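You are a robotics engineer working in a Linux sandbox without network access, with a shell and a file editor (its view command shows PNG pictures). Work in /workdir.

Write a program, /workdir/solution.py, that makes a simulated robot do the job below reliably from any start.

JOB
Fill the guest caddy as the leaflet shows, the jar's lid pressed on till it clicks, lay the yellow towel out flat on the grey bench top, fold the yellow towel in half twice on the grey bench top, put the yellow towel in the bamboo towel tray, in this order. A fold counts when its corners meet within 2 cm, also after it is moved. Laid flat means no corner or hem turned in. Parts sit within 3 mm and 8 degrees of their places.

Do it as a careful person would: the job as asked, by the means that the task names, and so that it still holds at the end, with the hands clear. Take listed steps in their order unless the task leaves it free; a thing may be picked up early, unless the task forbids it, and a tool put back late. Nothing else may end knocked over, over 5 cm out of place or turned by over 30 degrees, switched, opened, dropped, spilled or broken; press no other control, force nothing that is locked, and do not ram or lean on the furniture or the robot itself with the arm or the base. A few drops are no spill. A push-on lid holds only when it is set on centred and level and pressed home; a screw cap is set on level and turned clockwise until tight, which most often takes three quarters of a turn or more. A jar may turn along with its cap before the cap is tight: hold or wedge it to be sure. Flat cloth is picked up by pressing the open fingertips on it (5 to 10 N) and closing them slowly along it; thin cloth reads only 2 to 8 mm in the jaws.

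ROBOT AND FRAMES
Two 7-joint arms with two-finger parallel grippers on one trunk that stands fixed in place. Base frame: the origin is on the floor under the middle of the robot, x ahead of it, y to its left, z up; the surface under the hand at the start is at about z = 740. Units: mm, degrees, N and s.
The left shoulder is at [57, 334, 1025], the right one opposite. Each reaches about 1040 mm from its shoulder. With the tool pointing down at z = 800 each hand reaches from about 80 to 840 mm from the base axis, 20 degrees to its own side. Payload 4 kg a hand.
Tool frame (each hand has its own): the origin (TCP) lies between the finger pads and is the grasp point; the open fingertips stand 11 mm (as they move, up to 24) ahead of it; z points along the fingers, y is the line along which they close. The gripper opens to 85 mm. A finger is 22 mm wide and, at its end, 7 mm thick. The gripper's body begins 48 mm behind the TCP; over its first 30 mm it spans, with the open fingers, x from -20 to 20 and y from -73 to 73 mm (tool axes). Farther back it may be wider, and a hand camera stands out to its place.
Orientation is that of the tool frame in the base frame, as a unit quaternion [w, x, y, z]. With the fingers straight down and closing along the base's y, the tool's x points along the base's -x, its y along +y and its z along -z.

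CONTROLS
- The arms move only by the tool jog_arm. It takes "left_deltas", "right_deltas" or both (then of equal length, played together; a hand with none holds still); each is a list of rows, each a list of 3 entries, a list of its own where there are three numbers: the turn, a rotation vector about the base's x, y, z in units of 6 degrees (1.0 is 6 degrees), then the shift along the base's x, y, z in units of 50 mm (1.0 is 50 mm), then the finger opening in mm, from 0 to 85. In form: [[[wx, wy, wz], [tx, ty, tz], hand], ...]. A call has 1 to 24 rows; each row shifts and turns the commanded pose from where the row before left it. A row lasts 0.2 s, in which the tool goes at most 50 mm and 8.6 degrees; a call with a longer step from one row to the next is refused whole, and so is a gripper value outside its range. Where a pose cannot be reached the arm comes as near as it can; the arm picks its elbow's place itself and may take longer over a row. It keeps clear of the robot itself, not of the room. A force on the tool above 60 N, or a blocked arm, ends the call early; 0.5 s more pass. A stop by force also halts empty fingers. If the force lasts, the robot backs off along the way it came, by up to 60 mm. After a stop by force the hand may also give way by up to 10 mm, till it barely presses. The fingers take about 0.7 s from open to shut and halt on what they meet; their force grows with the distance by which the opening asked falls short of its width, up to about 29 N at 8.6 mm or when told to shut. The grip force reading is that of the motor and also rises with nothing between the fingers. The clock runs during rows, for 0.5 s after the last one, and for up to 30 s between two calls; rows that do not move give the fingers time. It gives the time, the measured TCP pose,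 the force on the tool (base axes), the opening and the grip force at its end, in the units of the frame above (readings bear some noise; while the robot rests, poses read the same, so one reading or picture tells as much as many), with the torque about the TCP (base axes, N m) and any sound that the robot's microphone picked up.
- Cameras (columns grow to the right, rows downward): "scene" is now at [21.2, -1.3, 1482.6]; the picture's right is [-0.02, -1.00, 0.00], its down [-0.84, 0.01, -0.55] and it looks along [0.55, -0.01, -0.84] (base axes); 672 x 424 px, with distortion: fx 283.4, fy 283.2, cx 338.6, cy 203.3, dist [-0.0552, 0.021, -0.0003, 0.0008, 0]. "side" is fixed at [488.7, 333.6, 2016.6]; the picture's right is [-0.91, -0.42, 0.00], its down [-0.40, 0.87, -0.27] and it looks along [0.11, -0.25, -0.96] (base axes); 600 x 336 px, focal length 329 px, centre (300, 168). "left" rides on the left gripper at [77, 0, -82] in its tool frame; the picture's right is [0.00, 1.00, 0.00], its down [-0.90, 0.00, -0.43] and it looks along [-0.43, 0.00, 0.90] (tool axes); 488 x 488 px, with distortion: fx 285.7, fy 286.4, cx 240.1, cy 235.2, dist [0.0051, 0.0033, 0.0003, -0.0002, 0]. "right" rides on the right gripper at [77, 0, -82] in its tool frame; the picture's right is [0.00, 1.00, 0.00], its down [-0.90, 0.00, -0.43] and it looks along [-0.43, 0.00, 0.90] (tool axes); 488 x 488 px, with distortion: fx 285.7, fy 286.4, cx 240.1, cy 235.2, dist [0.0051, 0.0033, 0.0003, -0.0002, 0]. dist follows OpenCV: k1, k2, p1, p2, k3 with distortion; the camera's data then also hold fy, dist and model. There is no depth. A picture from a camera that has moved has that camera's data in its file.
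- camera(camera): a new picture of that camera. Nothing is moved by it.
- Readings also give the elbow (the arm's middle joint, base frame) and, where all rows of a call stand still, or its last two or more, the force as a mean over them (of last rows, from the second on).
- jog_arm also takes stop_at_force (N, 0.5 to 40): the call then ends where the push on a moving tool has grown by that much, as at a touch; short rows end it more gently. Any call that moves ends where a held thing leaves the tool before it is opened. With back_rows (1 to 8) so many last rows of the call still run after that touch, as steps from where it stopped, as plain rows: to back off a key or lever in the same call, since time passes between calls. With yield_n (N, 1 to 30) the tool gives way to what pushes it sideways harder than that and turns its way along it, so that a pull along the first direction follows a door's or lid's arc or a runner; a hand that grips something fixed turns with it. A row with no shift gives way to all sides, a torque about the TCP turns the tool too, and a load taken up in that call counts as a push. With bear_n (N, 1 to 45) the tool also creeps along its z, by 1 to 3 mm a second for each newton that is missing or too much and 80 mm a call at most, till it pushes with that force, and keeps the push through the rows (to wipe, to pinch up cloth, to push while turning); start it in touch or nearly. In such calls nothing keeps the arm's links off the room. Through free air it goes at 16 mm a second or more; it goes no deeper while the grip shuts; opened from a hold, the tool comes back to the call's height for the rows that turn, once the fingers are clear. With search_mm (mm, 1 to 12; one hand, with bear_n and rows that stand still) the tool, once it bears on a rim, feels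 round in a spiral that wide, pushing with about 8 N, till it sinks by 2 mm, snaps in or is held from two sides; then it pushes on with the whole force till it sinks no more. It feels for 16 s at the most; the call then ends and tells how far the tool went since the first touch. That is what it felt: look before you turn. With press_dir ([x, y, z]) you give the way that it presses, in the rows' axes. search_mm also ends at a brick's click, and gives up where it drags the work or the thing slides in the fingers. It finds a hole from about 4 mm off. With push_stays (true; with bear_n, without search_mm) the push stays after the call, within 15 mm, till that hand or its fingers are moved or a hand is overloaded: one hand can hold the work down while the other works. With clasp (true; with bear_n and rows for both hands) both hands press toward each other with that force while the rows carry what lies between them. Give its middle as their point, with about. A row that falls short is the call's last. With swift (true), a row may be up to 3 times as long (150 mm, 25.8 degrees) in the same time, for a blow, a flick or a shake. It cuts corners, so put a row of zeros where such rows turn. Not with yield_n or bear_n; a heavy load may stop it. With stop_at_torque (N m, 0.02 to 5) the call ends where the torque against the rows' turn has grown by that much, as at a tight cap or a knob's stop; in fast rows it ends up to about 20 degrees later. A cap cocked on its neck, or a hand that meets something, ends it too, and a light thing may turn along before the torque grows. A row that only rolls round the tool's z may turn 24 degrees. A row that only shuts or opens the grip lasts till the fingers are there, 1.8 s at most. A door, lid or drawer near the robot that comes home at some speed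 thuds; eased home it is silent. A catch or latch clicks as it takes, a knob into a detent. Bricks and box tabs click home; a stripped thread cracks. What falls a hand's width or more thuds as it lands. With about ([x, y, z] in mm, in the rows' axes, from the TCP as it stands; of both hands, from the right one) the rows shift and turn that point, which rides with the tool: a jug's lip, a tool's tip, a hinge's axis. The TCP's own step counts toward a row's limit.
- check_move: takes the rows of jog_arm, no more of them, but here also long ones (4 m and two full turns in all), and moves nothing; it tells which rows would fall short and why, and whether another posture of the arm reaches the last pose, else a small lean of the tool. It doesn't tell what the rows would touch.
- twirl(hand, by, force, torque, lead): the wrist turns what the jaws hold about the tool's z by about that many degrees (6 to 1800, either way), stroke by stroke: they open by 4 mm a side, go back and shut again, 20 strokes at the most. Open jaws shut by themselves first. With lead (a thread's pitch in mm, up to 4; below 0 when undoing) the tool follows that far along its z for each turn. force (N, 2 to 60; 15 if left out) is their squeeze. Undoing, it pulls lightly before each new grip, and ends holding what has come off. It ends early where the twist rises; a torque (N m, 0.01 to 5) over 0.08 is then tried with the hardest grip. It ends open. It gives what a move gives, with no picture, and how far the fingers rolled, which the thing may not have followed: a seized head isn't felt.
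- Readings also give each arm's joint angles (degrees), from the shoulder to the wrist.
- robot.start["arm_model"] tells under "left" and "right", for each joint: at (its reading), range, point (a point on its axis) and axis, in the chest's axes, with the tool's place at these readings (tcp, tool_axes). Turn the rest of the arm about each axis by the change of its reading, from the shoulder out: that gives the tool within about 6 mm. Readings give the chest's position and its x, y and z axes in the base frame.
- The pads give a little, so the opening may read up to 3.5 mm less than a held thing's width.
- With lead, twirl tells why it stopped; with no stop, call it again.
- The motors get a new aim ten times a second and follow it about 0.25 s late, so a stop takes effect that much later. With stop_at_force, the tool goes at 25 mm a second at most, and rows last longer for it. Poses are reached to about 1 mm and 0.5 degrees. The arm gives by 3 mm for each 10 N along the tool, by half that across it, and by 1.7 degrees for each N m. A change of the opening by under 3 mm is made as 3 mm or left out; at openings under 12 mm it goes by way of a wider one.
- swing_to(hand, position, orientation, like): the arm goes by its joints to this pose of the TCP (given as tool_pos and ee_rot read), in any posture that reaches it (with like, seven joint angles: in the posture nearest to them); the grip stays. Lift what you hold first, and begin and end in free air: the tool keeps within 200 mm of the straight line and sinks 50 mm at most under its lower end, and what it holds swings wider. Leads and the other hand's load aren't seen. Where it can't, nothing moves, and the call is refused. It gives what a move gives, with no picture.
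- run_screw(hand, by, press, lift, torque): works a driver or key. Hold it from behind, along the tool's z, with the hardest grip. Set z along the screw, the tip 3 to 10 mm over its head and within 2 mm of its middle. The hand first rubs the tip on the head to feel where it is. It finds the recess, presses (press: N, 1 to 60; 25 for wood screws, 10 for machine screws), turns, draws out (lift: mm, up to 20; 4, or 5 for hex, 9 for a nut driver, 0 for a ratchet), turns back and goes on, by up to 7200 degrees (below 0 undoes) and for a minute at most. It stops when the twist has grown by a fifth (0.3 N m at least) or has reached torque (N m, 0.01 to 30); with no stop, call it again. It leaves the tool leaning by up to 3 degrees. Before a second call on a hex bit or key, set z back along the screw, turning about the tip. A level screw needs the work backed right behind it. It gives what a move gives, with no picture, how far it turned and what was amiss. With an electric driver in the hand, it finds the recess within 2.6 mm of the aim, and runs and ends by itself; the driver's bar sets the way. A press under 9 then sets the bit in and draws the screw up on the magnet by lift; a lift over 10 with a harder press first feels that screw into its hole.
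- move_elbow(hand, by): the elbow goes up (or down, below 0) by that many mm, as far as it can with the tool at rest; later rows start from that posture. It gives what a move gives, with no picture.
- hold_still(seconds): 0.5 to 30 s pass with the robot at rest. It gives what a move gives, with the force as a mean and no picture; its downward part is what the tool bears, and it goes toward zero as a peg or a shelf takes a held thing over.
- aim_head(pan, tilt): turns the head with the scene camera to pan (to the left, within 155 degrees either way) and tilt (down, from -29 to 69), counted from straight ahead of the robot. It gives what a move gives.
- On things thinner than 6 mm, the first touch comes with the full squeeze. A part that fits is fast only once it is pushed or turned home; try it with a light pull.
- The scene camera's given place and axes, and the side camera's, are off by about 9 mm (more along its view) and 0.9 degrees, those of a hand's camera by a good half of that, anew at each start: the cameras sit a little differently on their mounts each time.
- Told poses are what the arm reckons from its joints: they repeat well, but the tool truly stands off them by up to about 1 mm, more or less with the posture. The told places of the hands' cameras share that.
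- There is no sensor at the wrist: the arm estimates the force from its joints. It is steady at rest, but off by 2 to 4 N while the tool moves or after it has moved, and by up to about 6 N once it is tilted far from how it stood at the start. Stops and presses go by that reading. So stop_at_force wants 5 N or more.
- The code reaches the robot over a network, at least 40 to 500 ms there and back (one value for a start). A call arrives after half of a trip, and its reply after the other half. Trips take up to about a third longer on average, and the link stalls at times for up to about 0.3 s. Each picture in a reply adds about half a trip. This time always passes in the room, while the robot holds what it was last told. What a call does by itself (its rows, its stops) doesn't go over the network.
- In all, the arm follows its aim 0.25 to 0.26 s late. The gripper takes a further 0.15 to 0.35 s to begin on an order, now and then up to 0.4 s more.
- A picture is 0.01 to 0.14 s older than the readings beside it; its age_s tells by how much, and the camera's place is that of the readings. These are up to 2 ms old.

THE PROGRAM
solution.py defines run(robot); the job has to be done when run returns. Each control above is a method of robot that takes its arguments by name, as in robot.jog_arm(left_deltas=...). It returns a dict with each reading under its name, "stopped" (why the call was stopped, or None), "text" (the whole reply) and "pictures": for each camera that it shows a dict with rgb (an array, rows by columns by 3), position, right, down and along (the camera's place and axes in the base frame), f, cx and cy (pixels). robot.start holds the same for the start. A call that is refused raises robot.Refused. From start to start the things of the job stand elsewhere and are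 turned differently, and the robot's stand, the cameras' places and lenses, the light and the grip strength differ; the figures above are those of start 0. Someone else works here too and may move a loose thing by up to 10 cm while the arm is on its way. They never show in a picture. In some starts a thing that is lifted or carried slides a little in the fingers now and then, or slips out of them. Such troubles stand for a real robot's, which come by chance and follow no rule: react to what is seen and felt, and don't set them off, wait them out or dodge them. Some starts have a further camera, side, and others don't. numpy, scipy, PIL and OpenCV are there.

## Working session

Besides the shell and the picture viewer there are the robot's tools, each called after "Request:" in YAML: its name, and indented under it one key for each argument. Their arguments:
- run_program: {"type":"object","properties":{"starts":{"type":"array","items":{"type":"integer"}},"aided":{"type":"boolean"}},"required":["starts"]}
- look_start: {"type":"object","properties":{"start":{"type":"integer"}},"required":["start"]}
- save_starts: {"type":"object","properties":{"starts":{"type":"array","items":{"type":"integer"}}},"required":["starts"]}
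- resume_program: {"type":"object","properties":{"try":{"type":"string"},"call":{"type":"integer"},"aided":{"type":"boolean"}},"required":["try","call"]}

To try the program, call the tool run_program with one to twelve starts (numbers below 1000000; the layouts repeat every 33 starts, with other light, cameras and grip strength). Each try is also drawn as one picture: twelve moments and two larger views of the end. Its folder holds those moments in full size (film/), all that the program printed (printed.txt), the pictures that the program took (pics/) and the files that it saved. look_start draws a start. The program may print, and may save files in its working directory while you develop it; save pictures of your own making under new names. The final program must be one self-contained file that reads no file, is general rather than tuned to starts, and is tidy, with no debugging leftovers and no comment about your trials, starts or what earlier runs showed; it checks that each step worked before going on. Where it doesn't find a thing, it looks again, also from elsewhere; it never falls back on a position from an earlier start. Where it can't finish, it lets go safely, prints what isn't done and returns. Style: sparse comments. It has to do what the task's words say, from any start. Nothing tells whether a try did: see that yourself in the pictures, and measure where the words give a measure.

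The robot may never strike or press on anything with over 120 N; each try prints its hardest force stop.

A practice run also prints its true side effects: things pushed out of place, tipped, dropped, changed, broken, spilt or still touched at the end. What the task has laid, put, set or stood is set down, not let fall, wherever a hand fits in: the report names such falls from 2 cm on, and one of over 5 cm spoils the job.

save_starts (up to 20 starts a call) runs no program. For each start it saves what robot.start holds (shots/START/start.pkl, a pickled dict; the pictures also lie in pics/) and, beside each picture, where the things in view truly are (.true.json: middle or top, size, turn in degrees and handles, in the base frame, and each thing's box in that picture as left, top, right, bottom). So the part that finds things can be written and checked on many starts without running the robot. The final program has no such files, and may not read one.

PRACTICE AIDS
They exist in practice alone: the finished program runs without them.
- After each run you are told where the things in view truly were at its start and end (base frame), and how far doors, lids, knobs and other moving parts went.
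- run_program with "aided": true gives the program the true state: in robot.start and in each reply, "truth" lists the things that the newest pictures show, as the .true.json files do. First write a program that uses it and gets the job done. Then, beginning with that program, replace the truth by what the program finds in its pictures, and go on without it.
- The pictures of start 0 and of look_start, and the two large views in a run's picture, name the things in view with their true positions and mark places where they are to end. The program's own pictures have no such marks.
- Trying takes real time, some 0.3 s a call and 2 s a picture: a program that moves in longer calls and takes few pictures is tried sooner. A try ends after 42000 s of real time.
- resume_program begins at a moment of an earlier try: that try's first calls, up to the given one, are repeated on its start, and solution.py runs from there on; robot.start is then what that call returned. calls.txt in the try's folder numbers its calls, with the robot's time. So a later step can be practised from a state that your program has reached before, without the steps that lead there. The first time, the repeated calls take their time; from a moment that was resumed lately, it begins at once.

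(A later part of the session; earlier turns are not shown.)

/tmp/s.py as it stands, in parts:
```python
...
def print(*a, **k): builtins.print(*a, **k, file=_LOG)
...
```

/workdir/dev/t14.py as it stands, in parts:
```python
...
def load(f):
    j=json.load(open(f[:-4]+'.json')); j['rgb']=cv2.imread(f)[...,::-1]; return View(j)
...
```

View /workdir/v/a.png

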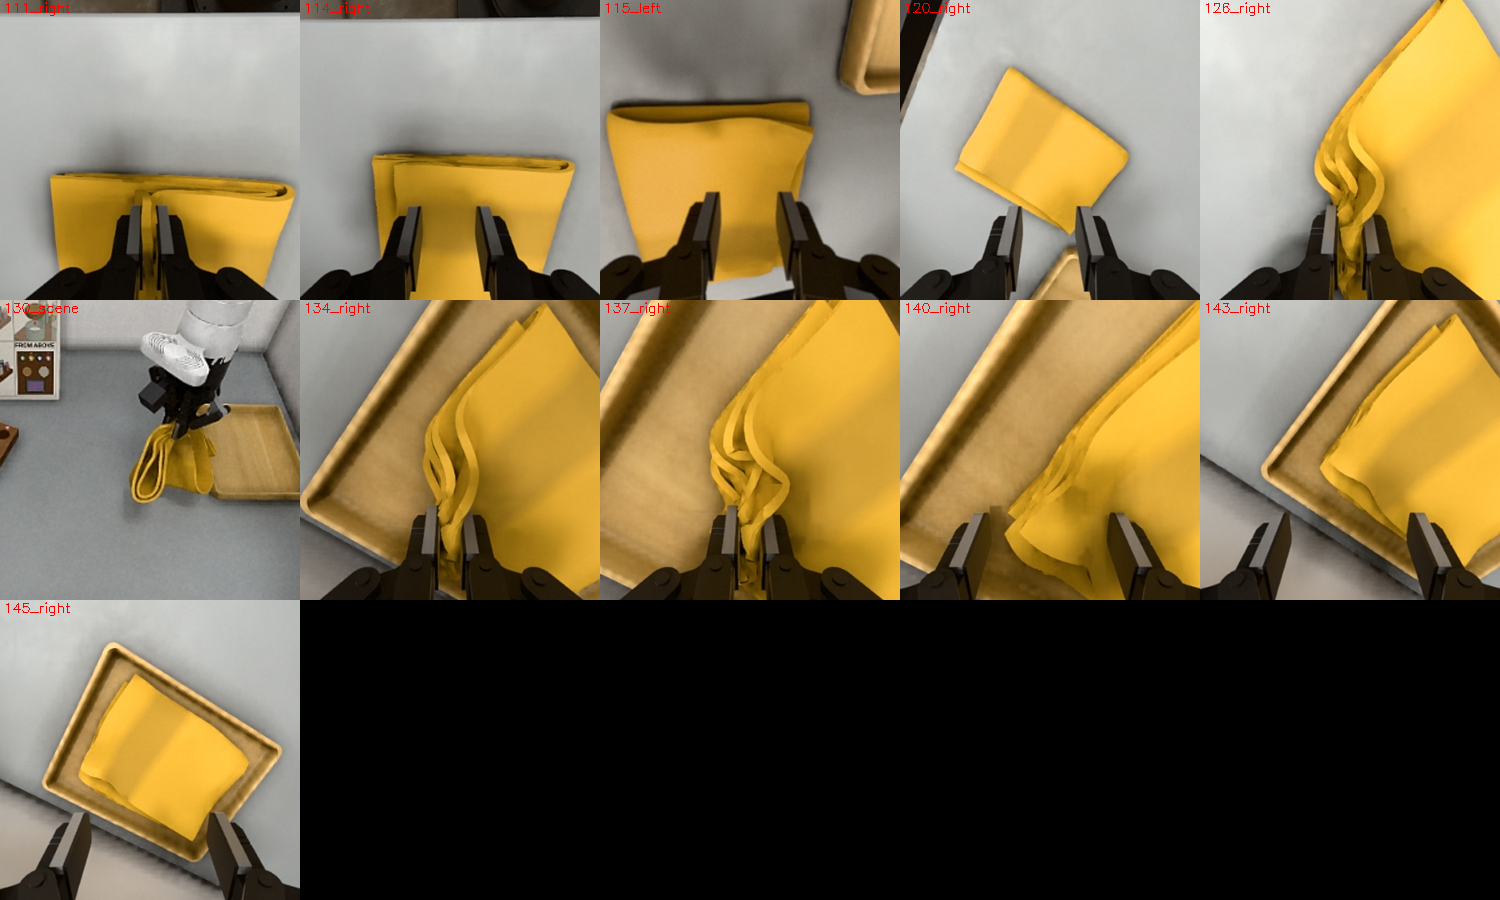

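```bash
cd /workdir; cat dev/mont.py; ls runs/008_start3/pics | grep png | tr '\n' ' '; python3 - <<'E'
import cv2,numpy as np,glob
rows=[]
for s in range(12):
    fs=[f for f in sorted(glob.glob(f'runs/008_start{s}/pics/*.png')) if not f.split('/')[-1].startswith('000') and 'scene' not in f][:4]
    ims=[]
    for f in fs:
        im=cv2.imread(f)[0:400,30:460]; im=cv2.resize(im,(200,186),interpolation=cv2.INTER_AREA); cv2.putText(im,f'{s} '+f.split('/')[-1][:-4],(3,12),0,.4,(0,0,255)); ims.append(im)
    while len(ims)<4: ims.append(np.zeros((186,200,3),np.uint8))
    rows.append(np.hstack(ims))
cv2.imwrite('v/a.png',np.vstack([np.hstack(rows[i:i+2]) for i in range(0,12,2)]))
E
```

```text
import sys, cv2, numpy as np, os
# usage: mont.py out cols scale rot files...
out,cols,scale,rot=sys.argv[1],int(sys.argv[2]),float(sys.argv[3]),int(sys.argv[4])
ims=[]
for f in sys.argv[5:]:
    im=cv2.imread(f)
    if rot: im=np.ascontiguousarray(im[::-1,::-1])
    im=cv2.resize(im,None,fx=scale,fy=scale,interpolation=cv2.INTER_CUBIC if scale>1 else cv2.INTER_AREA)
    cv2.putText(im,os.path.basename(f)[:-4],(4,14),0,0.5,(0,0,255),1)
    ims.append(im)
H=max(i.shape[0] for i in ims); W=max(i.shape[1] for i in ims)
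ims=[cv2.copyMakeBorder(i,0,H-i.shape[0],0,W-i.shape[1],cv2.BORDER_CONSTANT) for i in ims]
while len(ims)%cols: ims.append(ims[0]*0)
cv2.imwrite(out,np.vstack([np.hstack(ims[r:r+cols]) for r in range(0,len(ims),cols)]))
000_left.png 000_right.png 000_scene.png 000_side.png 004_right.png 014_scene.png 016_left.png 023_scene.png 027_scene.png 032_scene.png 037_right.png 038_scene.png 
```

View /workdir/v/a.png

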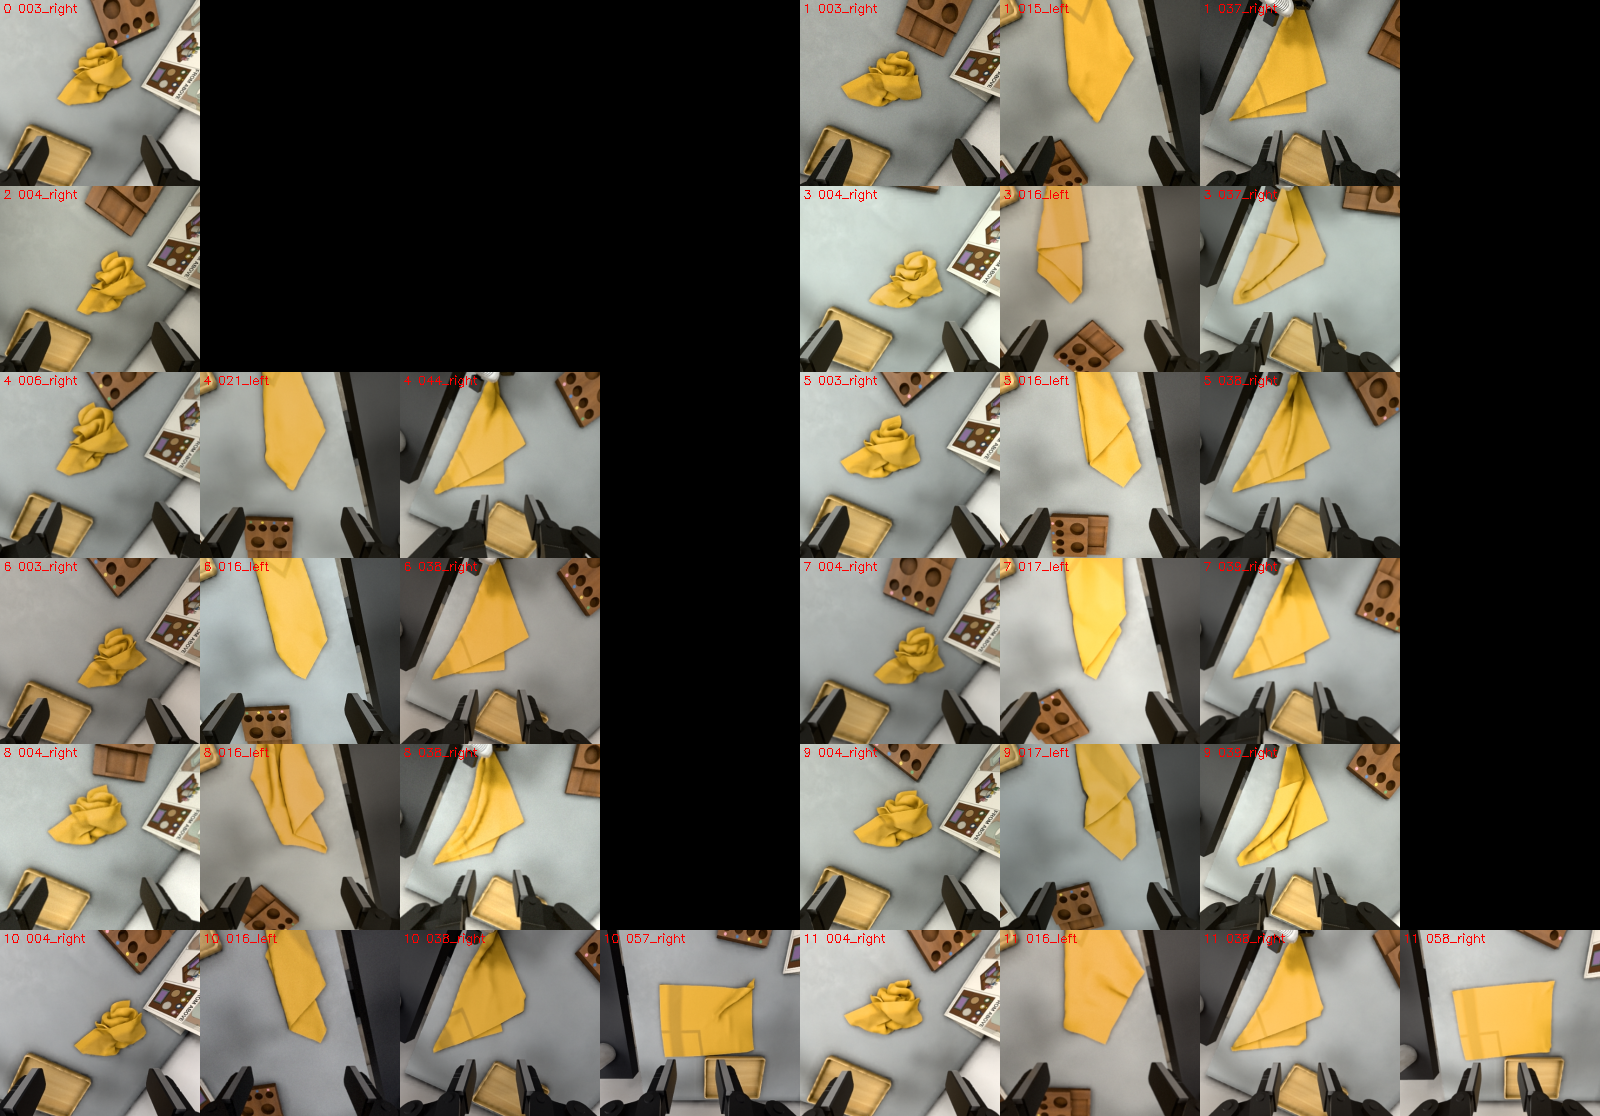

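```bash
cd /workdir/dev; cat p30_parts.py
```

```text
# ---------------------------------------------------------------- seeing rigid things

def ring(radius, z, x=0.0, y=0.0, count=48):
    angles = (np.arange(count) + 0.5) * 2 * np.pi / count
    return np.c_[x + radius * np.cos(angles), y + radius * np.sin(angles), np.full(count, z)]


def frame(half_x, half_y, corner, z, y=0.0):
    loop = ring(corner, z, count=24)
    return loop + np.sign(loop) * [half_x - corner, half_y - corner, 0] + [0, y, 0]


def lathe(*profile):
    return np.vstack([ring(radius, z) for radius, z in profile])


def cushion(half_x, half_y, height, edge):
    return np.vstack([frame(half_x - inset, half_y - inset, edge - inset + 0.01, z)
                      for a in np.radians([0, 22, 45, 68, 90]) for inset in [edge * (1 - np.cos(a))]
                      for z in (edge * (1 - np.sin(a)), height - edge * (1 - np.sin(a)))])


def walk(loop, spacing):
    """Evenly spread points on a closed line, each with its tangent."""
    legs = np.roll(loop, -1, 0) - loop
    lengths = np.linalg.norm(legs, axis=1) + 1e-9
    ends = np.cumsum(lengths)
    marks = np.arange(spacing / 2, ends[-1], spacing)
    leg = np.searchsorted(ends, marks)
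    tangents = legs[leg] / lengths[leg, None]
    return np.c_[loop[leg] + tangents * (marks - ends[leg] + lengths[leg])[:, None], tangents]


class Shape:
    """Convex solids (lower ones first), edges on top, and points that show the colour. The origin is under its foot."""

    def __init__(self, name, hue, saturation, solids, loops, paint, period=0, outlined=True):
        self.name, self.solids, self.paint, self.period, self.outlined = name, solids, paint, period, outlined
        self.hue, self.saturation = hue, saturation
        self.points = np.vstack(solids)
        self.size = self.points.max(0)
        self.reach = np.linalg.norm(self.points[:, :2], axis=1).max()
        self.spacing = max(2.5, self.reach / 22)
        self.edges = np.vstack([np.zeros((0, 6)), *[walk(loop, self.spacing) for loop in loops]])

    def contour(self, pose, view):
        """The points and tangents, in the thing's own frame, at which a picture should show edges."""
        found = [self.edges if (view.camera().p - pose.apply(self.size * Z)) @ pose.R[:, 2] > 0 else self.edges[:0]]
        covers = []
        for solid in self.solids[::-1] if self.outlined else ():
            pixels = view.project(pose.apply(solid)).astype(np.float32)
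            hull = cv2.convexHull(pixels, returnPoints=False)[:, 0]
            rim = walk(solid[hull], self.spacing)
            for cover in covers:
                rim = rim[[cv2.pointPolygonTest(cover, tuple(p), True) < -2 for p in view.project(pose.apply(rim[:, :3]))]]
            covers.append(pixels[hull])
            found.append(rim)
        return np.vstack(found)

    def likeness(self, view):
        along, across = np.moveaxis(view.chroma @ turn(Z, self.hue)[:2, :2], -1, 0)
        return np.exp(-((along - self.saturation) / (0.04 + 0.35 * self.saturation)) ** 2
                      - (across / (0.035 + 0.14 * self.saturation)) ** 2).astype(np.float32)

    def distance(self, pose, points):
        """How far points lie from the boxes or cylinders that enclose the solids."""
        local, nearest = pose.inverse().apply(points), np.inf
        for solid in self.solids:
            low, high = solid.min(0), solid.max(0)
            out = np.maximum(low - local, local - high)
            if not self.period:
                out = np.c_[np.linalg.norm(local[:, :2], axis=1) - high[0], out[:, 2]]
            nearest = np.minimum(nearest, np.linalg.norm(np.maximum(out, 0), axis=1) + np.minimum(out.max(1), 0))
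        return nearest


def bottle(colour, hue, saturation):
    return Shape(f"{colour} bottle", hue, saturation, [lathe((14.1, 1), (14.1, 58.5), (9.6, 67)), lathe((9.6, 67), (9.6, 79.7))],
                 [ring(9.6, 79.7)], np.vstack([ring(12.5, 61, count=8), ring(11, 54, count=4)]))


def cup(name, hue, saturation, radius, wall, height):
    return Shape(name, hue, saturation, [lathe((radius, 1), (radius, height))], [ring(radius, height), ring(radius - wall, height)],
                 np.vstack([ring(radius - wall / 2, height, count=10), ring(radius - wall, height - 8, count=6)]))


BOTTLES = [bottle("green", 122, 0.45), bottle("yellow", 46, 0.8), bottle("blue", 210, 0.65), bottle("pink", 349, 0.36)]
JAR = cup("jar", 155, 0.12, 24.1, 3.6, 46.3)
TUMBLER = cup("tumbler", 31, 0.1, 25, 3.3, 78.5)
LID = Shape("lid", 32, 0.4, [lathe((23.9, 6.8), (23.9, 15.3), (22.5, 17))], [], np.vstack([ring(19, 17, count=10), ring(8, 17, count=4)]))
DISH = Shape("soap dish", 155, 0.12, [np.vstack([frame(45.8, 29.8, 7, 2), frame(46, 30, 7, 16.6)])], [frame(42, 26, 2, 17)],
             np.vstack([walk(frame(43, 27, 4, 17), 18)[:, :3]]), 180)
SOAP = Shape("soap", 275, 0.3, [cushion(35.3, 20.4, 24, 6)], [], block((-29, -10, 10, 29), (-14, 0, 14), (23,)), 180)
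PARTS = [*BOTTLES, JAR, TUMBLER, LID, DISH, SOAP]

CADDY = Shape("caddy", 26.5, 0.6, [block((-85, 85), (-100, 100), (0, 14)), block((-85, 85), (-28, 100), (14, 26))],
              [frame(85, 64, 0.1, 26, 36), np.array([[-85, -28, 14], [-85, -100, 14], [85, -100, 14], [85, -28, 14.0]]),
               frame(47, 31, 0.1, 14, -60), ring(24.6, 26, -40, 8), ring(25.6, 26, 40, 8),
               *[ring(radius, 26, x, y) for x in (-60, -20, 20, 60) for radius, y in ((14.6, 70), (4.5, 92.5))]],
              np.vstack([block((-75, -25, 25, 75), (-90, -65, -40), (14,)), block((-77, 0, 77), (-15, 15, 45), (26,)),
                         block((-78, -40, 0, 40, 78), (90,), (26,))]), 360, outlined=False)
BAMBOO = Shape("towel tray", 36, 0.47, [block((-130, 130), (-105, 105), (0, 28))], [frame(130, 105, 3, 28), frame(123, 98, 2, 28)],
               block((-118, -60, 0, 60, 118), (-92, -30, 30, 92), (20,)), 180, outlined=False)

UPRIGHT = np.array([5, 5, 0, 0, 0, 5.0])


class Sighting(namedtuple("Sighting", "pose support colour seen")):
    """A pose, with the shares of its edges that were found, of its colour, and of it that was in sight."""

    @property
    def merit(self):
        return self.support * min(1, self.colour / 0.25) * min(1, self.seen / 0.4)

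    @property
    def good(self):
        return self.merit > 0.52


def solve(residuals, guess, weight):
    """Robust least squares for unknowns that each have a spread of 1 about 0."""
    for _ in range(4):
        error = residuals(guess)
        J = np.column_stack([(residuals(guess + 1e-3 * e) - error) / 1e-3 for e in np.eye(len(guess))])
        trust = weight / (1 + (error / max(0.5, 1.5 * np.median(np.abs(error)))) ** 2)
        guess = guess - np.linalg.solve(J.T * trust @ J + np.eye(len(guess)), J.T @ (trust * error) + guess)
    return guess


def fit(shape, pose, views, spread=UPRIGHT, reaches=(3, 2, 1.5), axes=np.eye(3), mount_spread=()):
    """Draws a pose onto the edges in the pictures; with mount_spread the camera's seat on the hand is fitted too."""
    spread = vec(spread, mount_spread)
    first_mount = views[0].hand.mount

    def state(unknowns):
        change = unknowns * spread
        mount = first_mount + change[6:] if len(mount_spread) else None
        middle = pose.apply(shape.size * Z / 2)
        R = turn(axes @ change[3:6], 1)
        return Pose(middle + axes @ change[:3] + R @ (pose.p - middle), R @ pose.R), mount

    def residuals(unknowns):
        now, mount = state(unknowns)
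        return np.concatenate([((view.project(now.apply(points), mount) - pixels) * normals).sum(1)
                               for view, points, pixels, normals in matches])

    unknowns = np.zeros(len(spread))
    for reach in reaches:
        now, mount = state(unknowns)
        matches, shown, total = [], 0, 0
        for view in views:
            contour = shape.contour(now, view)
            pixels, normals, visible = view.trace(now, contour, mount)
            pixels, found = view.nearest_edges(pixels, normals, reach)
            matches.append((view, *(column[found & visible] for column in (contour[:, :3], pixels, normals))))
            shown, total = shown + visible.sum(), total + len(visible)
        if sum(len(match[1]) for match in matches) < 12:
            return Sighting(pose, 0, 0, 0)
        unknowns = solve(residuals, unknowns, 1.0)
    now, mount = state(unknowns)
    if mount is not None:
        views[0].hand.mount = mount
    colours = np.concatenate([view.read(shape.likeness(view), pixels)[view.shows(pixels)] for view in views
                              for pixels in [view.project(now.apply(shape.paint))[None]]])
    return Sighting(now, (np.abs(residuals(unknowns)) < 0.9).sum() / shown, colours.sum() / max(len(colours), 2), shown / total)


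def search(shape, views, rest, centre=None, radius=np.inf):
    """The best sighting of a thing that lies like the pose rest, but for its place and yaw."""
    bench = views[0].hand.rig.bench
    period = shape.period if abs(rest.R[2, 2]) > 0.9 else 360
    likeness = [shape.likeness(view) for view in views]
    arm = np.linalg.norm(rest.apply(shape.points)[:, :2] - rest.p[:2], axis=1).max()

    def place(candidates, points):
        x, y, yaw = candidates.T[:, :, None].astype(np.float32)
        cos, sin = np.cos(yaw), np.sin(yaw)
        return np.stack([x + cos * points[:, 0] - sin * points[:, 1], y + sin * points[:, 0] + cos * points[:, 1],
                         np.broadcast_to(points[:, 2], (len(x), len(points)))], -1)

    def pose_of(candidate):
        return standing(*candidate[:2], 0, np.degrees(candidate[2])) @ rest

    def score(candidates, contours, step):
        paint = place(candidates, rest.apply(shape.paint))
        sums = np.zeros((4, len(candidates)))
        for view, like, contour in zip(views, likeness, contours):
            pixels = view.project(paint)
            shown = view.shows(pixels)
            sums[:2] += (view.read(like, pixels) * shown).sum(1), shown.sum(1) + 1
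            if len(contour):
                ends = rest.apply(np.vstack([contour[:, :3], contour[:, :3] + contour[:, 3:]]))
                pixels, ahead = np.split(view.project(place(candidates, ends)), 2, axis=1)
                shown = view.shows(pixels)
                sums[2:] += (view.edge_match(pixels, ahead - pixels, step) * shown).sum(1), shown.sum(1) + 0.15 * len(contour)
        return np.sqrt(sums[0] / sums[1]) * (0.2 + sums[2] / np.maximum(sums[3], 1))

    coarse = max(4.0, arm / 9)
    grid = Grid(bench.front, bench.front + 600, bench.right, bench.left, coarse)
    cells = grid.points(rest.apply(shape.paint)[:, 2].mean())
    tinted = sum(view.read(cv2.blur(like, (9, 9)), pixels) * view.shows(pixels)
                 for view, like in zip(views, likeness) for pixels in [view.project(cells)]) > 0.3
    if centre is not None:
        tinted &= np.linalg.norm(cells[..., :2] - centre[:2], axis=2) < radius + arm
    tinted = cv2.dilate(tinted.astype(np.uint8), np.ones((7, 7) if arm < 60 else (1, 1))) > 0
    if centre is not None:
        tinted &= np.linalg.norm(cells[..., :2] - centre[:2], axis=2) < radius + coarse
    yaws = np.arange(0, np.radians(period) + 1e-6, 1.3 * coarse / arm)
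    candidates = np.array([(*cell[:2], yaw) for cell in cells[tinted] for yaw in yaws]).reshape(-1, 3)
    if not len(candidates):
        return Sighting(rest, 0, 0, 0)
    sparse = shape.edges[::len(shape.edges) // 50 + 1] if rest.R[2, 2] > 0.9 else shape.edges[:0]
    scores = np.concatenate([score(candidates[i:i + 5000], [sparse] * len(views), coarse) for i in range(0, len(candidates), 5000)])
    moves = block((-1, 0, 1), (-1, 0, 1), (-1 / arm, 0, 1 / arm) if period else (0,))
    results = []
    for _ in range(6):
        best, step = candidates[scores.argmax()], coarse
        scores[(np.linalg.norm(candidates[:, :2] - best[:2], axis=1) < 2.1 * coarse)
               & (np.abs(wrap(candidates[:, 2] - best[2], np.radians(period or 360))) * arm < 2.8 * coarse)] = -1
        contours = [shape.contour(pose_of(best), view) for view in views]
        while step > 0.6:
            near = score(best + step * moves, contours, step)
            best, step = best + step * moves[near.argmax()], step * 0.7
        results.append((near.max(), best))
    pose = pose_of(max(results, key=lambda result: result[0])[1])
    return fit(shape, pose, views, UPRIGHT * [1, 1, 1, 1, 1, period > 0])
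```

```bash
cd /workdir/dev; cat p35_caddy.py x8.py; cat t14.py | head -30
```

```text
# ---------------------------------------------------------------- filling the caddy

TRAY_FLOOR, TRAY_RIM, CLEAR_HEIGHT = 6.0, 13.0, 100.0
PITCHES = {0: 0, 12: 0.5, -12: 0.8, 22: 1.5, -22: 2, 32: 3, -32: 3.5, 45: 5, -45: 5.5}

# Where each part belongs in the caddy's frame, and how deep it goes in there.
SEATS = {**{part: (standing(x, 70, 8), 18) for part, x in zip(BOTTLES, (-60, -20, 20, 60))},
         JAR: (standing(-40, 8, 8), 18), TUMBLER: (standing(40, 8, 8), 18), LID: (standing(-40, 8, 47.2), 6.8),
         DISH: (standing(0, -60, 8), 6), SOAP: (standing(0, -60, 12), 13)}

# The middle of the pads' contact, the line they close along, and how far they may reach below that middle.
Grip = namedtuple("Grip", "point closing width opening room cost")
GRIPS = {**dict.fromkeys(BOTTLES, [Grip((0, 0, 48), 0, 28, 40, 11, 0), Grip((0, 0, 73), 0, 19, 31, 6, 2)]),
         JAR: [Grip((0, 0, 35), 0, 48, 60, 12, 0)], TUMBLER: [Grip((0, 0, 62), 0, 50, 62, 15, 0)],
         LID: [Grip((0, 0, 12.5), 0, 48, 60, 4, 0)],
         DISH: [Grip((0, 28, 12.8), 90, 4, 14, 4.2, 0), Grip((44, 0, 12.8), 0, 4, 14, 4.2, 1.5)],
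         SOAP: [Grip((0, 0, 17), 90, 40, 50, 5, 0), Grip((0, 0, 17), 0, 70, 82, 5, 2)]}
Transfer = namedtuple("Transfer", "grip tool spin_from spin_to then")


@functools.cache
def gripper_balls(opening):
    """Points (x, y, z, radius) that cover the gripper and its camera."""
    palm, _, *fingers = gripper_blocks(opening, 14)
    points = np.vstack([a + t * (b - a) for part in (palm, *fingers)
                        for a, b in itertools.combinations(part, 2) for t in (0, 0.25, 0.5, 0.75, 1)])
    points = np.unique(points.round(1), axis=0)
    return np.vstack([np.c_[points, np.zeros(len(points))], TOOL_BALLS[TOOL_BALLS[:, 2] < -90]])


def spun(pose, degrees):
    return pose @ standing(0, 0, 0, degrees)


class CaddyWork:
    def __init__(self, rig):
        self.rig, self.hand = rig, rig.left
        self.caddy, self.loose, self.placed = None, {}, {}

    @property
    def bench(self):
        return self.rig.bench

    def things(self):
        return {**self.loose, **{part: self.caddy @ pose for part, pose in self.placed.items()}}

    def seat(self, part):
        seat = SEATS[part][0]
        under = {LID: JAR, SOAP: DISH}.get(part)
        if under in self.placed:
            seat = Pose(vec(self.placed[under].p[:2], seat.p[2]), seat.R)
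        return self.caddy @ seat

    # ---- looking

    def masked(self, view, shape, held=()):
        """The view without the things that may stand in front of a shape."""
        view, eye, things = copy.copy(view), view.camera().p, self.things()
        view.free = view.free.copy()
        for other, pose in [*things.items(), *held]:
            if shape is CADDY or (other is not shape and shape in things and (other, shape) not in ((JAR, LID), (DISH, SOAP))
                                  and norm((pose.p - eye)[:2]) < norm((things[shape].p - eye)[:2])):
                view.hide(pose.apply(other.points), 5)
        return view

    def survey(self, first_views):
        """Finds the caddy, sets the hand camera's seat by it, and finds the walls and the parts."""
        hand = self.hand
        self.find_caddy()
        views = [hand.look_at(self.caddy.p, yaw, pitch, 270) for yaw, pitch in ((-25, 20), (25, -5), (70, 22), (115, 0))]
        first = search(CADDY, views[1:2], standing(0, 0, self.bench.z)).pose
        sighting = fit(CADDY, first, views, [8, 8, 0.5, 0, 0, 3], (9, 7, 5, 4, 3, 2, 1.5), mount_spread=[4, 4, 4, 0.6, 0.6, 0.6])
        report("calibration", CADDY, sighting, hand.mount)
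        if not sighting.good:
            raise Trouble("the caddy does not keep its place from picture to picture")
        self.caddy = sighting.pose
        views = [hand.look_at(self.bench.at(440, 430, 30), yaw, pitch, 300) for yaw, pitch in ((90, 8), (40, 18))]
        self.rig.bench = find_bench(first_views + views)
        report("bench", vars(self.bench))
        for part in PARTS:
            sighting = search(part, views, standing(0, 0, self.bench.z + TRAY_FLOOR))
            report("survey", part, sighting)
            if sighting.good:
                self.loose[part] = sighting.pose

    def find_caddy(self):
        for x, y, yaw in ((370, 160, 25), (330, 0, 0), (330, 300, 70)):
            view = self.hand.look_at(self.bench.at(x, y), yaw, 0, 430)
            sighting = search(CADDY, [view], standing(0, 0, self.bench.z))
            report("find", CADDY, sighting)
            if sighting.good:
                self.caddy = sighting.pose
                return
        raise Trouble("the caddy was not found")

    def find_part(self, part):
        """Looks for a part that is not where it was last seen."""
        last = self.loose.pop(part, None)
        targets = [self.bench.at(*place) for place in ((430, 420), (370, 180), (180, 330), (200, 0))]
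        for target in ([vec(last.p[:2], self.bench.z)] if last else []) + targets:
            views = [self.hand.look_at(target, yaw, 8, 330) for yaw in (80, 20)]
            sightings = [search(part, views, standing(0, 0, self.bench.z + z)) for z in (0, TRAY_FLOOR)]
            sighting = max(sightings, key=lambda s: s.merit)
            report("find", part, sighting)
            if sighting.good:
                self.loose[part] = sighting.pose
                return
        raise Trouble(f"the {part.name} was not found")

    def check_caddy(self, view, held=()):
        """Takes up the caddy's place from a picture; false if it is not to be seen there."""
        view = self.masked(view, CADDY, held)
        sighting = fit(CADDY, self.caddy, [view], [1, 1, 0, 0, 0, 0.7])
        report("caddy", CADDY, sighting, sighting.pose.p - self.caddy.p)
        if sighting.support < 0.55:
            sighting = search(CADDY, [view], standing(0, 0, self.caddy.p[2]))
            report("caddy again", CADDY, sighting)
        if sighting.support < 0.55 or sighting.seen < 0.12:
            return False
        self.caddy = sighting.pose
        return True

    # ---- planning

    def clearance(self, tool, opening, part, floor):
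        balls = gripper_balls(opening)
        points, radii = tool.apply(balls[:, :3]), balls[:, 3]
        gaps = [self.bench.room(points) - 5, points[:, 2] - floor, CADDY.distance(self.caddy, points)]
        gaps += [other.distance(pose, points) for other, pose in self.things().items()
                 if other is not part and norm((pose.p - tool.p)[:2]) < 180]
        gaps = np.min(gaps, axis=0) - radii
        return gaps.min(), gaps[points[:, 2] > points[:, 2].min() + 14].min()

    def lifted(self, tool, pose):
        return tool.shifted(Z * (self.bench.z + CLEAR_HEIGHT - pose.p[2]))

    def plan(self, part):
        """The grip and the turns about the part's axis that best suit both ends of its way."""
        hand, source, seat = self.hand, self.loose[part], self.seat(part)
        spins = range(0, 360, part.period or 15)

        def options(pose, tool, grip, floor):
            for spin in spins:
                down = spun(pose, spin) @ tool
                wrists = [at.apply([0, 0, -hand.chain.lengths[2]]) for at in (down, self.lifted(down, pose))]
                span = max(norm(wrist - hand.chain.shoulder) for wrist in wrists)
                room = self.bench.room(wrists[0]) - 46
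                if span < 722 and room > 15 and down.R[2, 2] < -0.6:
                    tips, rest = self.clearance(down, grip.opening, part, floor)
                    if tips > (-3 if part is SOAP else 0.5) and rest > 2:
                        yield max(0, span - 685) / 10 + max(0, 12 - rest) / 2.5 + max(0, 60 - room) / 15, spin, down

        ranked = []
        for grip, side, pitch in itertools.product(GRIPS[part], (90, -90) if part is DISH else (90,), PITCHES):
            R = facing(grip.closing + side, pitch)
            beyond = (grip.room - 11 * abs(R[2, 0])) / -R[2, 2]
            tool = Pose(grip.point + (beyond - tip_ahead(grip.width)) * R[:, 2], R)
            ends = list(options(seat, tool, grip, self.bench.z))
            for a, b in itertools.product(options(source, tool, grip, source.p[2] + 1) if ends else (), ends):
                turning = norm(rotvec(b[2].R @ a[2].R.T))
                aside = norm(self.caddy.inverse().apply(b[2].apply([60, 0, 0]))[:2])
                cost = grip.cost + PITCHES[pitch] * max(1, 8 / grip.room) + a[0] + b[0] + turning / 120 + aside / 100
                if turning < 165:
                    ranked.append((cost + norm(rotvec(a[2].R @ hand.pose.R.T)) / 200, grip, tool, a, b))
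        best, chosen = np.inf, None
        for tried, (cost, grip, tool, a, b) in enumerate(sorted(ranked, key=lambda entry: entry[0])[:150]):
            if cost >= best or (chosen and tried > 25):
                break
            then = [a[2], self.lifted(a[2], source), self.lifted(b[2], seat), b[2]]
            strain = hand.route(then[1], then)[0]
            if strain < 10 and cost + strain < best:
                best, chosen = cost + strain, Transfer(grip, tool, a[1], b[1], then)
                note = (round(cost, 1), round(strain, 1), grip.point, 'pitch', round(np.degrees(np.arccos(-tool.R[2, 2]))), 'yaw', round(wrap(a[2].yaw + 180)), round(wrap(b[2].yaw + 180)), tried)
        if chosen is None:
            raise Trouble(f"there is no way to take the {part.name}")
        report("plan", part.name, note)
        return chosen

    # ---- handling

    def take(self, part):
        """Picks a part up; gives the transfer that was chosen."""
        hand = self.hand
        for _ in range(4):
            if part not in self.loose:
                self.find_part(part)
            transfer, before = self.plan(part), self.loose[part]
            hand.travel(transfer.then[1], transfer.then, grip=85)
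            view = self.masked(hand.look(), part)
            sighting = search(part, [view], standing(0, 0, before.p[2]), before.p, 8)
            report("hover", part, sighting, sighting.pose.p - before.p)
            if not sighting.good:
                self.find_part(part)
                continue
            yaw = before.yaw + wrap(sighting.pose.yaw - before.yaw, part.period or 1e-6)
            self.loose[part] = pose = standing(*sighting.pose.p, yaw)
            if pose.steps_to(before, 6, 5) < 1:
                break
        else:
            raise Trouble(f"the {part.name} does not keep its place")
        down = spun(pose, transfer.spin_from) @ transfer.tool
        hand.move(down.shifted(Z * max(25, part.size[2] - transfer.grip.point[2] + 22)), grip=transfer.grip.opening)
        hand.move(down, step=5, stop_at_force=10)
        if self.rig.stopped:
            self.rise()
            del self.loose[part]
            raise Trouble(f"something is in the way at the {part.name}")
        hand.home_in(down, 0.6, 2)
        hand.set_grip(0)
        report("grip", part.name, hand.opening, (hand.pose.p - down.p))
        if not max(1.5, transfer.grip.width - 5) < hand.opening < transfer.grip.width + 3:
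            hand.set_grip(transfer.grip.opening)
            self.rise()
            del self.loose[part]
            raise Trouble(f"the {part.name} was missed")
        # The pads centre the part between them and leave it where it was along them.
        held = hand.pose.inverse() @ spun(pose, transfer.spin_from)
        ideal = transfer.tool.inverse()
        return transfer, Pose(vec(held.p[0], ideal.p[1], held.p[2]), ideal.R)

    def rise(self):
        pose = self.hand.pose
        self.hand.move(pose.at_height(max(pose.p[2], self.bench.z + CLEAR_HEIGHT + 35)), may_stop=True)

    def gauge(self, part, held, view):
        """How a part really sits in the fingers."""
        tool = self.hand.pose
        sighting = fit(part, tool @ held, [view], [0.6, 0.6, 0.5, 0.15, 0.4, 0.4], axes=tool.R)
        seen = tool.inverse() @ sighting.pose
        report("gauge", part, sighting, seen.p - held.p, rotvec(seen.R @ held.R.T))
        wide = fit(part, tool @ held, [view], [5, 0.7, 5, 0.2, 5, 0.7], (12, 9, 6, 4, 3, 2, 1.5), tool.R)
        slid = tool.inverse() @ wide.pose
        report("gauge wide", part, wide, slid.p - held.p, rotvec(slid.R @ held.R.T))
        return slid if wide.support > sighting.support + 0.12 else seen

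    def put(self, part):
        hand, depth = self.hand, SEATS[part][1]
        transfer, held = self.take(part)
        last = self.loose.pop(part)
        try:
            hand.move(self.lifted(hand.pose, last), step=25)
            for _ in range(3):
                seat = spun(self.seat(part), transfer.spin_to)
                hand.move(self.lifted(seat @ held.inverse(), seat), step=30)
                view = hand.look()
                held = self.gauge(part, held, view)
                if not self.check_caddy(view, [(part, hand.pose @ held)]):
                    raise Trouble("the caddy is not where it was")
                if norm(self.seat(part).p - seat.p) < 6:
                    break
            home = spun(self.seat(part), transfer.spin_to) @ held.inverse()
            self.insert(part, home, depth)
        except Trouble:
            report("lost", part.name, hand.opening, self.rig.text[-300:])
            self.rig.picture("scene"); self.rig.picture("left")
            self.loose[part] = last
            raise
        hand.set_grip(transfer.grip.opening)
        hand.move(self.lifted(hand.pose, self.seat(part)))
        hand.set_grip(85)
        self.placed[part] = SEATS[part][0]
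        view = hand.look()
        self.check_caddy(view)
        sighting = fit(part, self.seat(part), [self.masked(view, part)], [2, 2, 0, 0, 0, 2], (4, 3, 2, 1.5))
        report("placed", part, sighting, self.caddy.inverse().apply(sighting.pose.p) - SEATS[part][0].p)
        report("placed z", part, fit(part, self.seat(part), [self.masked(view, part)], [2, 2, 3, 0, 0, 2], (4, 3, 2, 1.5)))
        if sighting.good:
            self.placed[part] = self.caddy.inverse() @ sighting.pose

    def insert(self, part, home, depth):
        hand = self.hand
        above = home.shifted(Z * (depth + 4))
        hand.move(above, step=20)
        hand.home_in(above, 0.35)
        hand.move(home.shifted(-2 * Z), step=2.5, stop_at_force=6)
        short = hand.pose.p[2] - home.p[2]
        report("insert", part.name, round(short, 1), hand.pose.p - home.p, hand.force, self.rig.stopped)
        if part is LID or short > 3.5:
            hand.stay(2, bear_n=25 if part is LID else 10, search_mm=4, press_dir=[0, 0, -1])
            report("search", part.name, hand.pose.p - home.p, hand.force, self.rig.text[-400:])
        if part is LID:
            hand.stay(6, bear_n=42, press_dir=[0, 0, -1])
            report("press", part.name, hand.pose.p - home.p, hand.force, self.rig.text[-400:])
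@guarded
def run(robot):
    rig=Rig(robot); L,R=rig.hands
    first=[View(p) for n,p in robot.start['pictures'].items() if n not in ('left','right')]
    b=rig.bench=find_bench(first)
    if b.room(L.pose.p)<120: L.shift(Y*(b.room(L.pose.p)-120))
    TowelWork(rig,0).park(R)
    w=CaddyWork(rig); w.survey(first)
    for part in PARTS:
        for attempt in range(2):
            try: w.put(part); break
            except Trouble as e:
                print('Trouble',e)
                if L.grip==0 and L.opening>2: return
                w.rise()
    rig.picture('scene')
import json,sys,glob
exec(open('dev/p10_core.py').read()+open('dev/p20_vision.py').read())
def load(f):
    j=json.load(open(f[:-4]+'.json')); j['rgb']=cv2.imread(f)[...,::-1]; return View(j)
if __name__=='__main__':
  g=Grid(-150,400,-750,750,1.5); ims=[]
  for f in sys.argv[1:]:
    v=load(f); im=v.plan(g,740)[0][...,::-1].clip(0,255); im=(255*(im/255)**0.55).astype(np.uint8).copy()
    for x in (0,100,150,200): cv2.line(im,(0,int((x+150)/1.5)),(30,int((x+150)/1.5)),(0,0,255)); cv2.putText(im,str(x),(32,int((x+150)/1.5)+4),0,.4,(0,0,255))
    for x in (150,): cv2.line(im,(400,int((x+150)/1.5)),(430,int((x+150)/1.5)),(0,0,255))
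    ims.append(im); print(f,v.told.p)
  cv2.imwrite('v/a.png',np.vstack(ims))
```

```bash
cd /workdir; grep -hE "span|length|peak|Trouble" runs/008_start*/printed.txt | cut -c1-150 | head -60; python3 - <<'E'
import json,glob,numpy as np
for i in range(33):
    T={}
    for f in glob.glob(f'shots/{i}/pics/*.true.json'):
        for t in json.load(open(f))['things']: T[t['name']]=t
    b=T['grey bench top']['top']; o=np.array([b[0]-390,b[1]])
    t=T['yellow towel']; tr=T.get('bamboo towel tray'); c=T['walnut guest caddy']
    print(i,o,(np.array(t['own_corners'])-[*o,740]).astype(int).tolist(),tr and (np.array(tr['top'][:2])-o,tr['yaw']),np.array(c['centre'][:2])-o,c.get('yaw'))
E
```

```text
    raise Trouble("the pinch caught no cloth")
<run_path>.Trouble: the pinch caught no cloth
length 470.0669347229238
span 459.66897914719544 [np.float64(29.920170798565547), np.float64(47.93739413484357)]
peak [ 506.6 -127.4] 264.70081082765313
    raise Trouble("the pinch caught no cloth")
<run_path>.Trouble: the pinch caught no cloth
length 453.72071110454254
span 479.63426329181084 [np.float64(29.01304542875813), np.float64(28.901181357764955)]
peak [ 492.6 -126.7] 264.7259850137979
span 247.28255830666964 [np.float64(28.901181357764955), np.float64(26.0)]
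    raise Trouble("the towel cannot be taken there")
<run_path>.Trouble: the towel cannot be taken there
length 446.1105041520953
span 475.86807788704874 [np.float64(32.70591380396113), np.float64(29.604348921576705)]
peak [ 487.4 -144.6] 270.43839641424086
span 247.42351059834846 [np.float64(29.604348921576705), np.float64(26.0)]
    raise Trouble("the towel cannot be taken there")
<run_path>.Trouble: the towel cannot be taken there
    raise Trouble("the pinch caught no cloth")
<run_path>.Trouble: the pinch caught no cloth
length 442.50040348701816
span 426.43610816322473 [np.float64(34.37075675938458), np.float64(31.364004121742703)]
peak [395.9 -82.5] 130.3734465671111
    raise Trouble("the pinch caught no cloth")
<run_path>.Trouble: the pinch caught no cloth
length 459.7975939555946
span 470.0002381018687 [np.float64(30.098376622670635), np.float64(38.13765194173867)]
peak [481.5 -95.6] 232.9118916728356
    raise Trouble("the pinch caught no cloth")
<run_path>.Trouble: the pinch caught no cloth
length 465.2349809347618
span 479.3020595048453 [np.float64(31.023435139867306), np.float64(27.779598182081315)]
peak [501.  -96.9] 255.20504858596834
    raise Trouble("the pinch caught no cloth")
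<run_path>.Trouble: the pinch caught no cloth
length 472.19576805684636
span 478.5980344227434 [np.float64(29.61640502161349), np.float64(29.31048730996031)]
peak [ 504.5 -111. ] 265.1113898707241
    raise Trouble("the pinch caught no cloth")
<run_path>.Trouble: the pinch caught no cloth
length 470.38708230452454
span 477.1340473389347 [np.float64(29.675605210998462), np.float64(29.829318986438096)]
peak [ 507.6 -111.2] 267.3324525777651
    raise Trouble("the pinch caught no cloth")
<run_path>.Trouble: the pinch caught no cloth
length 451.3121033576429
span 467.800908682234 [np.float64(30.307791013554077), np.float64(38.80641653296934)]
peak [ 488.7 -117.6] 250.50619470735438
    raise Trouble("the pinch caught no cloth")
<run_path>.Trouble: the pinch caught no cloth
length 466.60309458164426
span 480.46694130874204 [np.float64(29.92672270364023), np.float64(26.842101073334533)]
peak [ 497.6 -104.2] 256.61132434492333
    raise Trouble(self.stopped)
<run_path>.Trouble: stopped in row 4 (right hand): the held thing left the tool; the commanded pose is now the measured one
0 [210. -10.] [[415, 21, 3], [347, -90, 12], [340, -205, 7], [460, 24, 36]] (array([ 420., -440.]), -90.0) [387. 152.] -128.0Traceback (most recent call last):
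  File "<stdin>", line 8, in <module>
KeyError: 'top'
```

```bash
cd /workdir; python3 - <<'E'
import json,glob,numpy as np
for i in range(33):
    T={}
    for f in glob.glob(f'shots/{i}/pics/*.true.json'):
        for t in json.load(open(f))['things']: T[t['name']]=t
    b=T['grey bench top']['top']; o=np.array([b[0]-390,b[1]])
    t=T['yellow towel']; tr=T.get('bamboo towel tray'); c=T['walnut guest caddy']
    print(i,o.astype(int),(np.array(t['own_corners'])-[*o,740]).astype(int).tolist(),tr and ((np.array(tr.get('top',tr.get('centre'))[:2])-o).astype(int),tr.get('yaw')),(np.array(c['centre'][:2])-o).astype(int),c.get('yaw'))
E
```

```text
0 [210 -10] [[415, 21, 3], [347, -90, 12], [340, -205, 7], [460, 24, 36]] (array([ 420, -440]), -90.0) [387 152] -128.0
1 [210 -10] [[424, 10, 3], [332, -86, 9], [280, -190, 7], [480, -33, 22]] (array([ 420, -440]), -90.0) [429 149] 8.0
2 [210 -10] [[463, -14, 8], [444, -152, 16], [446, -265, 6], [540, -38, 18]] (array([ 420, -440]), -90.0) [393 148] -1.0
3 [210 -60] [[474, -10, 4], [423, -132, 8], [401, -255, 4], [529, -38, 45]] (array([ 420, -440]), -90.0) [293 181] -66.0
4 [210 -10] [[344, 32, 7], [333, -110, 16], [332, -217, 7], [427, 11, 29]] (array([ 420, -440]), -90.0) [359 168] 158.0
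5 [210 -10] [[384, 11, 3], [323, -106, 14], [281, -210, 6], [449, -17, 26]] (array([ 420, -440]), -90.0) [319 155] -112.0
6 [210 -10] [[487, -17, 13], [453, -140, 5], [447, -264, 6], [545, -30, 30]] (array([ 420, -440]), -90.0) [368 173] 163.0
7 [210 -10] [[500, -9, 12], [450, -124, 12], [430, -244, 7], [562, -36, 40]] (array([ 420, -440]), -90.0) [398 121] -171.0
8 [210 -10] [[401, 43, 6], [328, -69, 12], [300, -184, 6], [468, 18, 24]] (array([ 420, -440]), -90.0) [387 171] 23.0
9 [210 -10] [[439, 37, 5], [357, -70, 7], [319, -182, 7], [489, 16, 28]] (array([ 420, -440]), -90.0) [343 162] 177.0
10 [210 -10] [[515, -6, 5], [448, -123, 10], [422, -239, 7], [562, -23, 34]] (array([ 420, -440]), -90.0) [426 189] 169.0
11 [210 -10] [[426, 16, 3], [328, -77, 14], [279, -182, 4], [470, -8, 26]] (array([ 420, -440]), -90.0) [404 200] -112.0
12 [210 -60] [[436, -12, 4], [411, -140, 6], [409, -255, 6], [498, -24, 49]] (array([ 420, -440]), -90.0) [397 157] -125.0
13 [210 -10] [[375, 22, 4], [336, -121, 17], [317, -224, 4], [442, -9, 26]] (array([ 420, -440]), -90.0) [337 148] 172.0
14 [210 -10] [[474, -4, 3], [395, -129, 37], [372, -230, 7], [553, -55, 20]] (array([ 420, -440]), -90.0) [389 180] -137.0
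15 [210 -10] [[410, 39, 4], [336, -68, 14], [301, -181, 7], [471, 14, 30]] (array([ 420, -440]), -90.0) [389 170] -33.0
16 [ 260 -110] [[416, 13, 6], [331, -83, 19], [311, -214, 6], [506, -39, 23]] (array([ 420, -440]), -90.0) [401 146] -7.0
17 [ 210 -110] [[379, 4, 5], [333, -115, 8], [315, -242, 8], [429, -19, 45]] (array([ 420, -440]), -90.0) [341 159] 47.0
18 [210 -10] [[468, 17, 5], [387, -100, 33], [381, -218, 5], [567, -35, 28]] (array([ 420, -440]), -90.0) [401 189] 152.0
19 [210 -10] [[437, 27, 6], [364, -84, 12], [319, -192, 8], [508, -28, 17]] (array([ 420, -440]), -90.0) [359 158] -85.0
20 [210 -10] [[333, -9, 7], [346, -162, 13], [343, -267, 11], [423, -26, 33]] (array([ 420, -440]), -90.0) [290 128] -116.0
21 [210 -10] [[384, 17, 5], [350, -107, 6], [337, -221, 7], [447, -1, 56]] (array([ 420, -440]), -90.0) [386 186] 21.0
22 [210 -10] [[406, 28, 5], [327, -83, 33], [296, -189, 8], [503, -45, 29]] (array([ 420, -440]), -90.0) [394 179] 139.0
23 [210 -10] [[375, 39, 5], [353, -103, 18], [341, -204, 4], [433, 33, 50]] (array([ 420, -440]), -90.0) [337 179] -172.0
24 [210  40] [[326, -3, 5], [315, -139, 16], [334, -255, 4], [391, -12, 31]] (array([ 420, -440]), -90.0) [402 156] 156.0
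25 [210  40] [[429, 7, 3], [322, -64, 28], [276, -177, 4], [492, -47, 13]] (array([ 420, -440]), -90.0) [389 169] -174.0
26 [210 -10] [[363, -9, 4], [327, -142, 11], [311, -254, 4], [423, -32, 46]] (array([ 420, -440]), -90.0) [377 180] -48.0
27 [210 -60] [[395, 18, 4], [343, -104, 12], [316, -214, 7], [449, -1, 41]] (array([ 420, -440]), -90.0) [441 177] -7.0
28 [210 -60] [[419, 26, 3], [348, -87, 7], [322, -207, 7], [472, 4, 38]] (array([ 420, -440]), -90.0) [387 186] -162.0
29 [210  40] [[402, -4, 8], [333, -120, 7], [322, -245, 6], [457, -19, 26]] (array([ 420, -440]), -90.0) [391 169] 115.0
30 [210  90] [[387, 7, 5], [320, -117, 42], [311, -221, 5], [448, -6, 19]] (array([ 420, -440]), -90.0) [314 157] -49.0
31 [210 -60] [[432, -13, 10], [406, -138, 6], [404, -265, 4], [506, -29, 35]] (array([ 420, -440]), -90.0) [313 154] 28.0
32 [210  90] [[432, 18, 3], [355, -84, 12], [303, -191, 5], [504, -40, 27]] (array([ 420, -440]), -90.0) [358 130] 15.0
```

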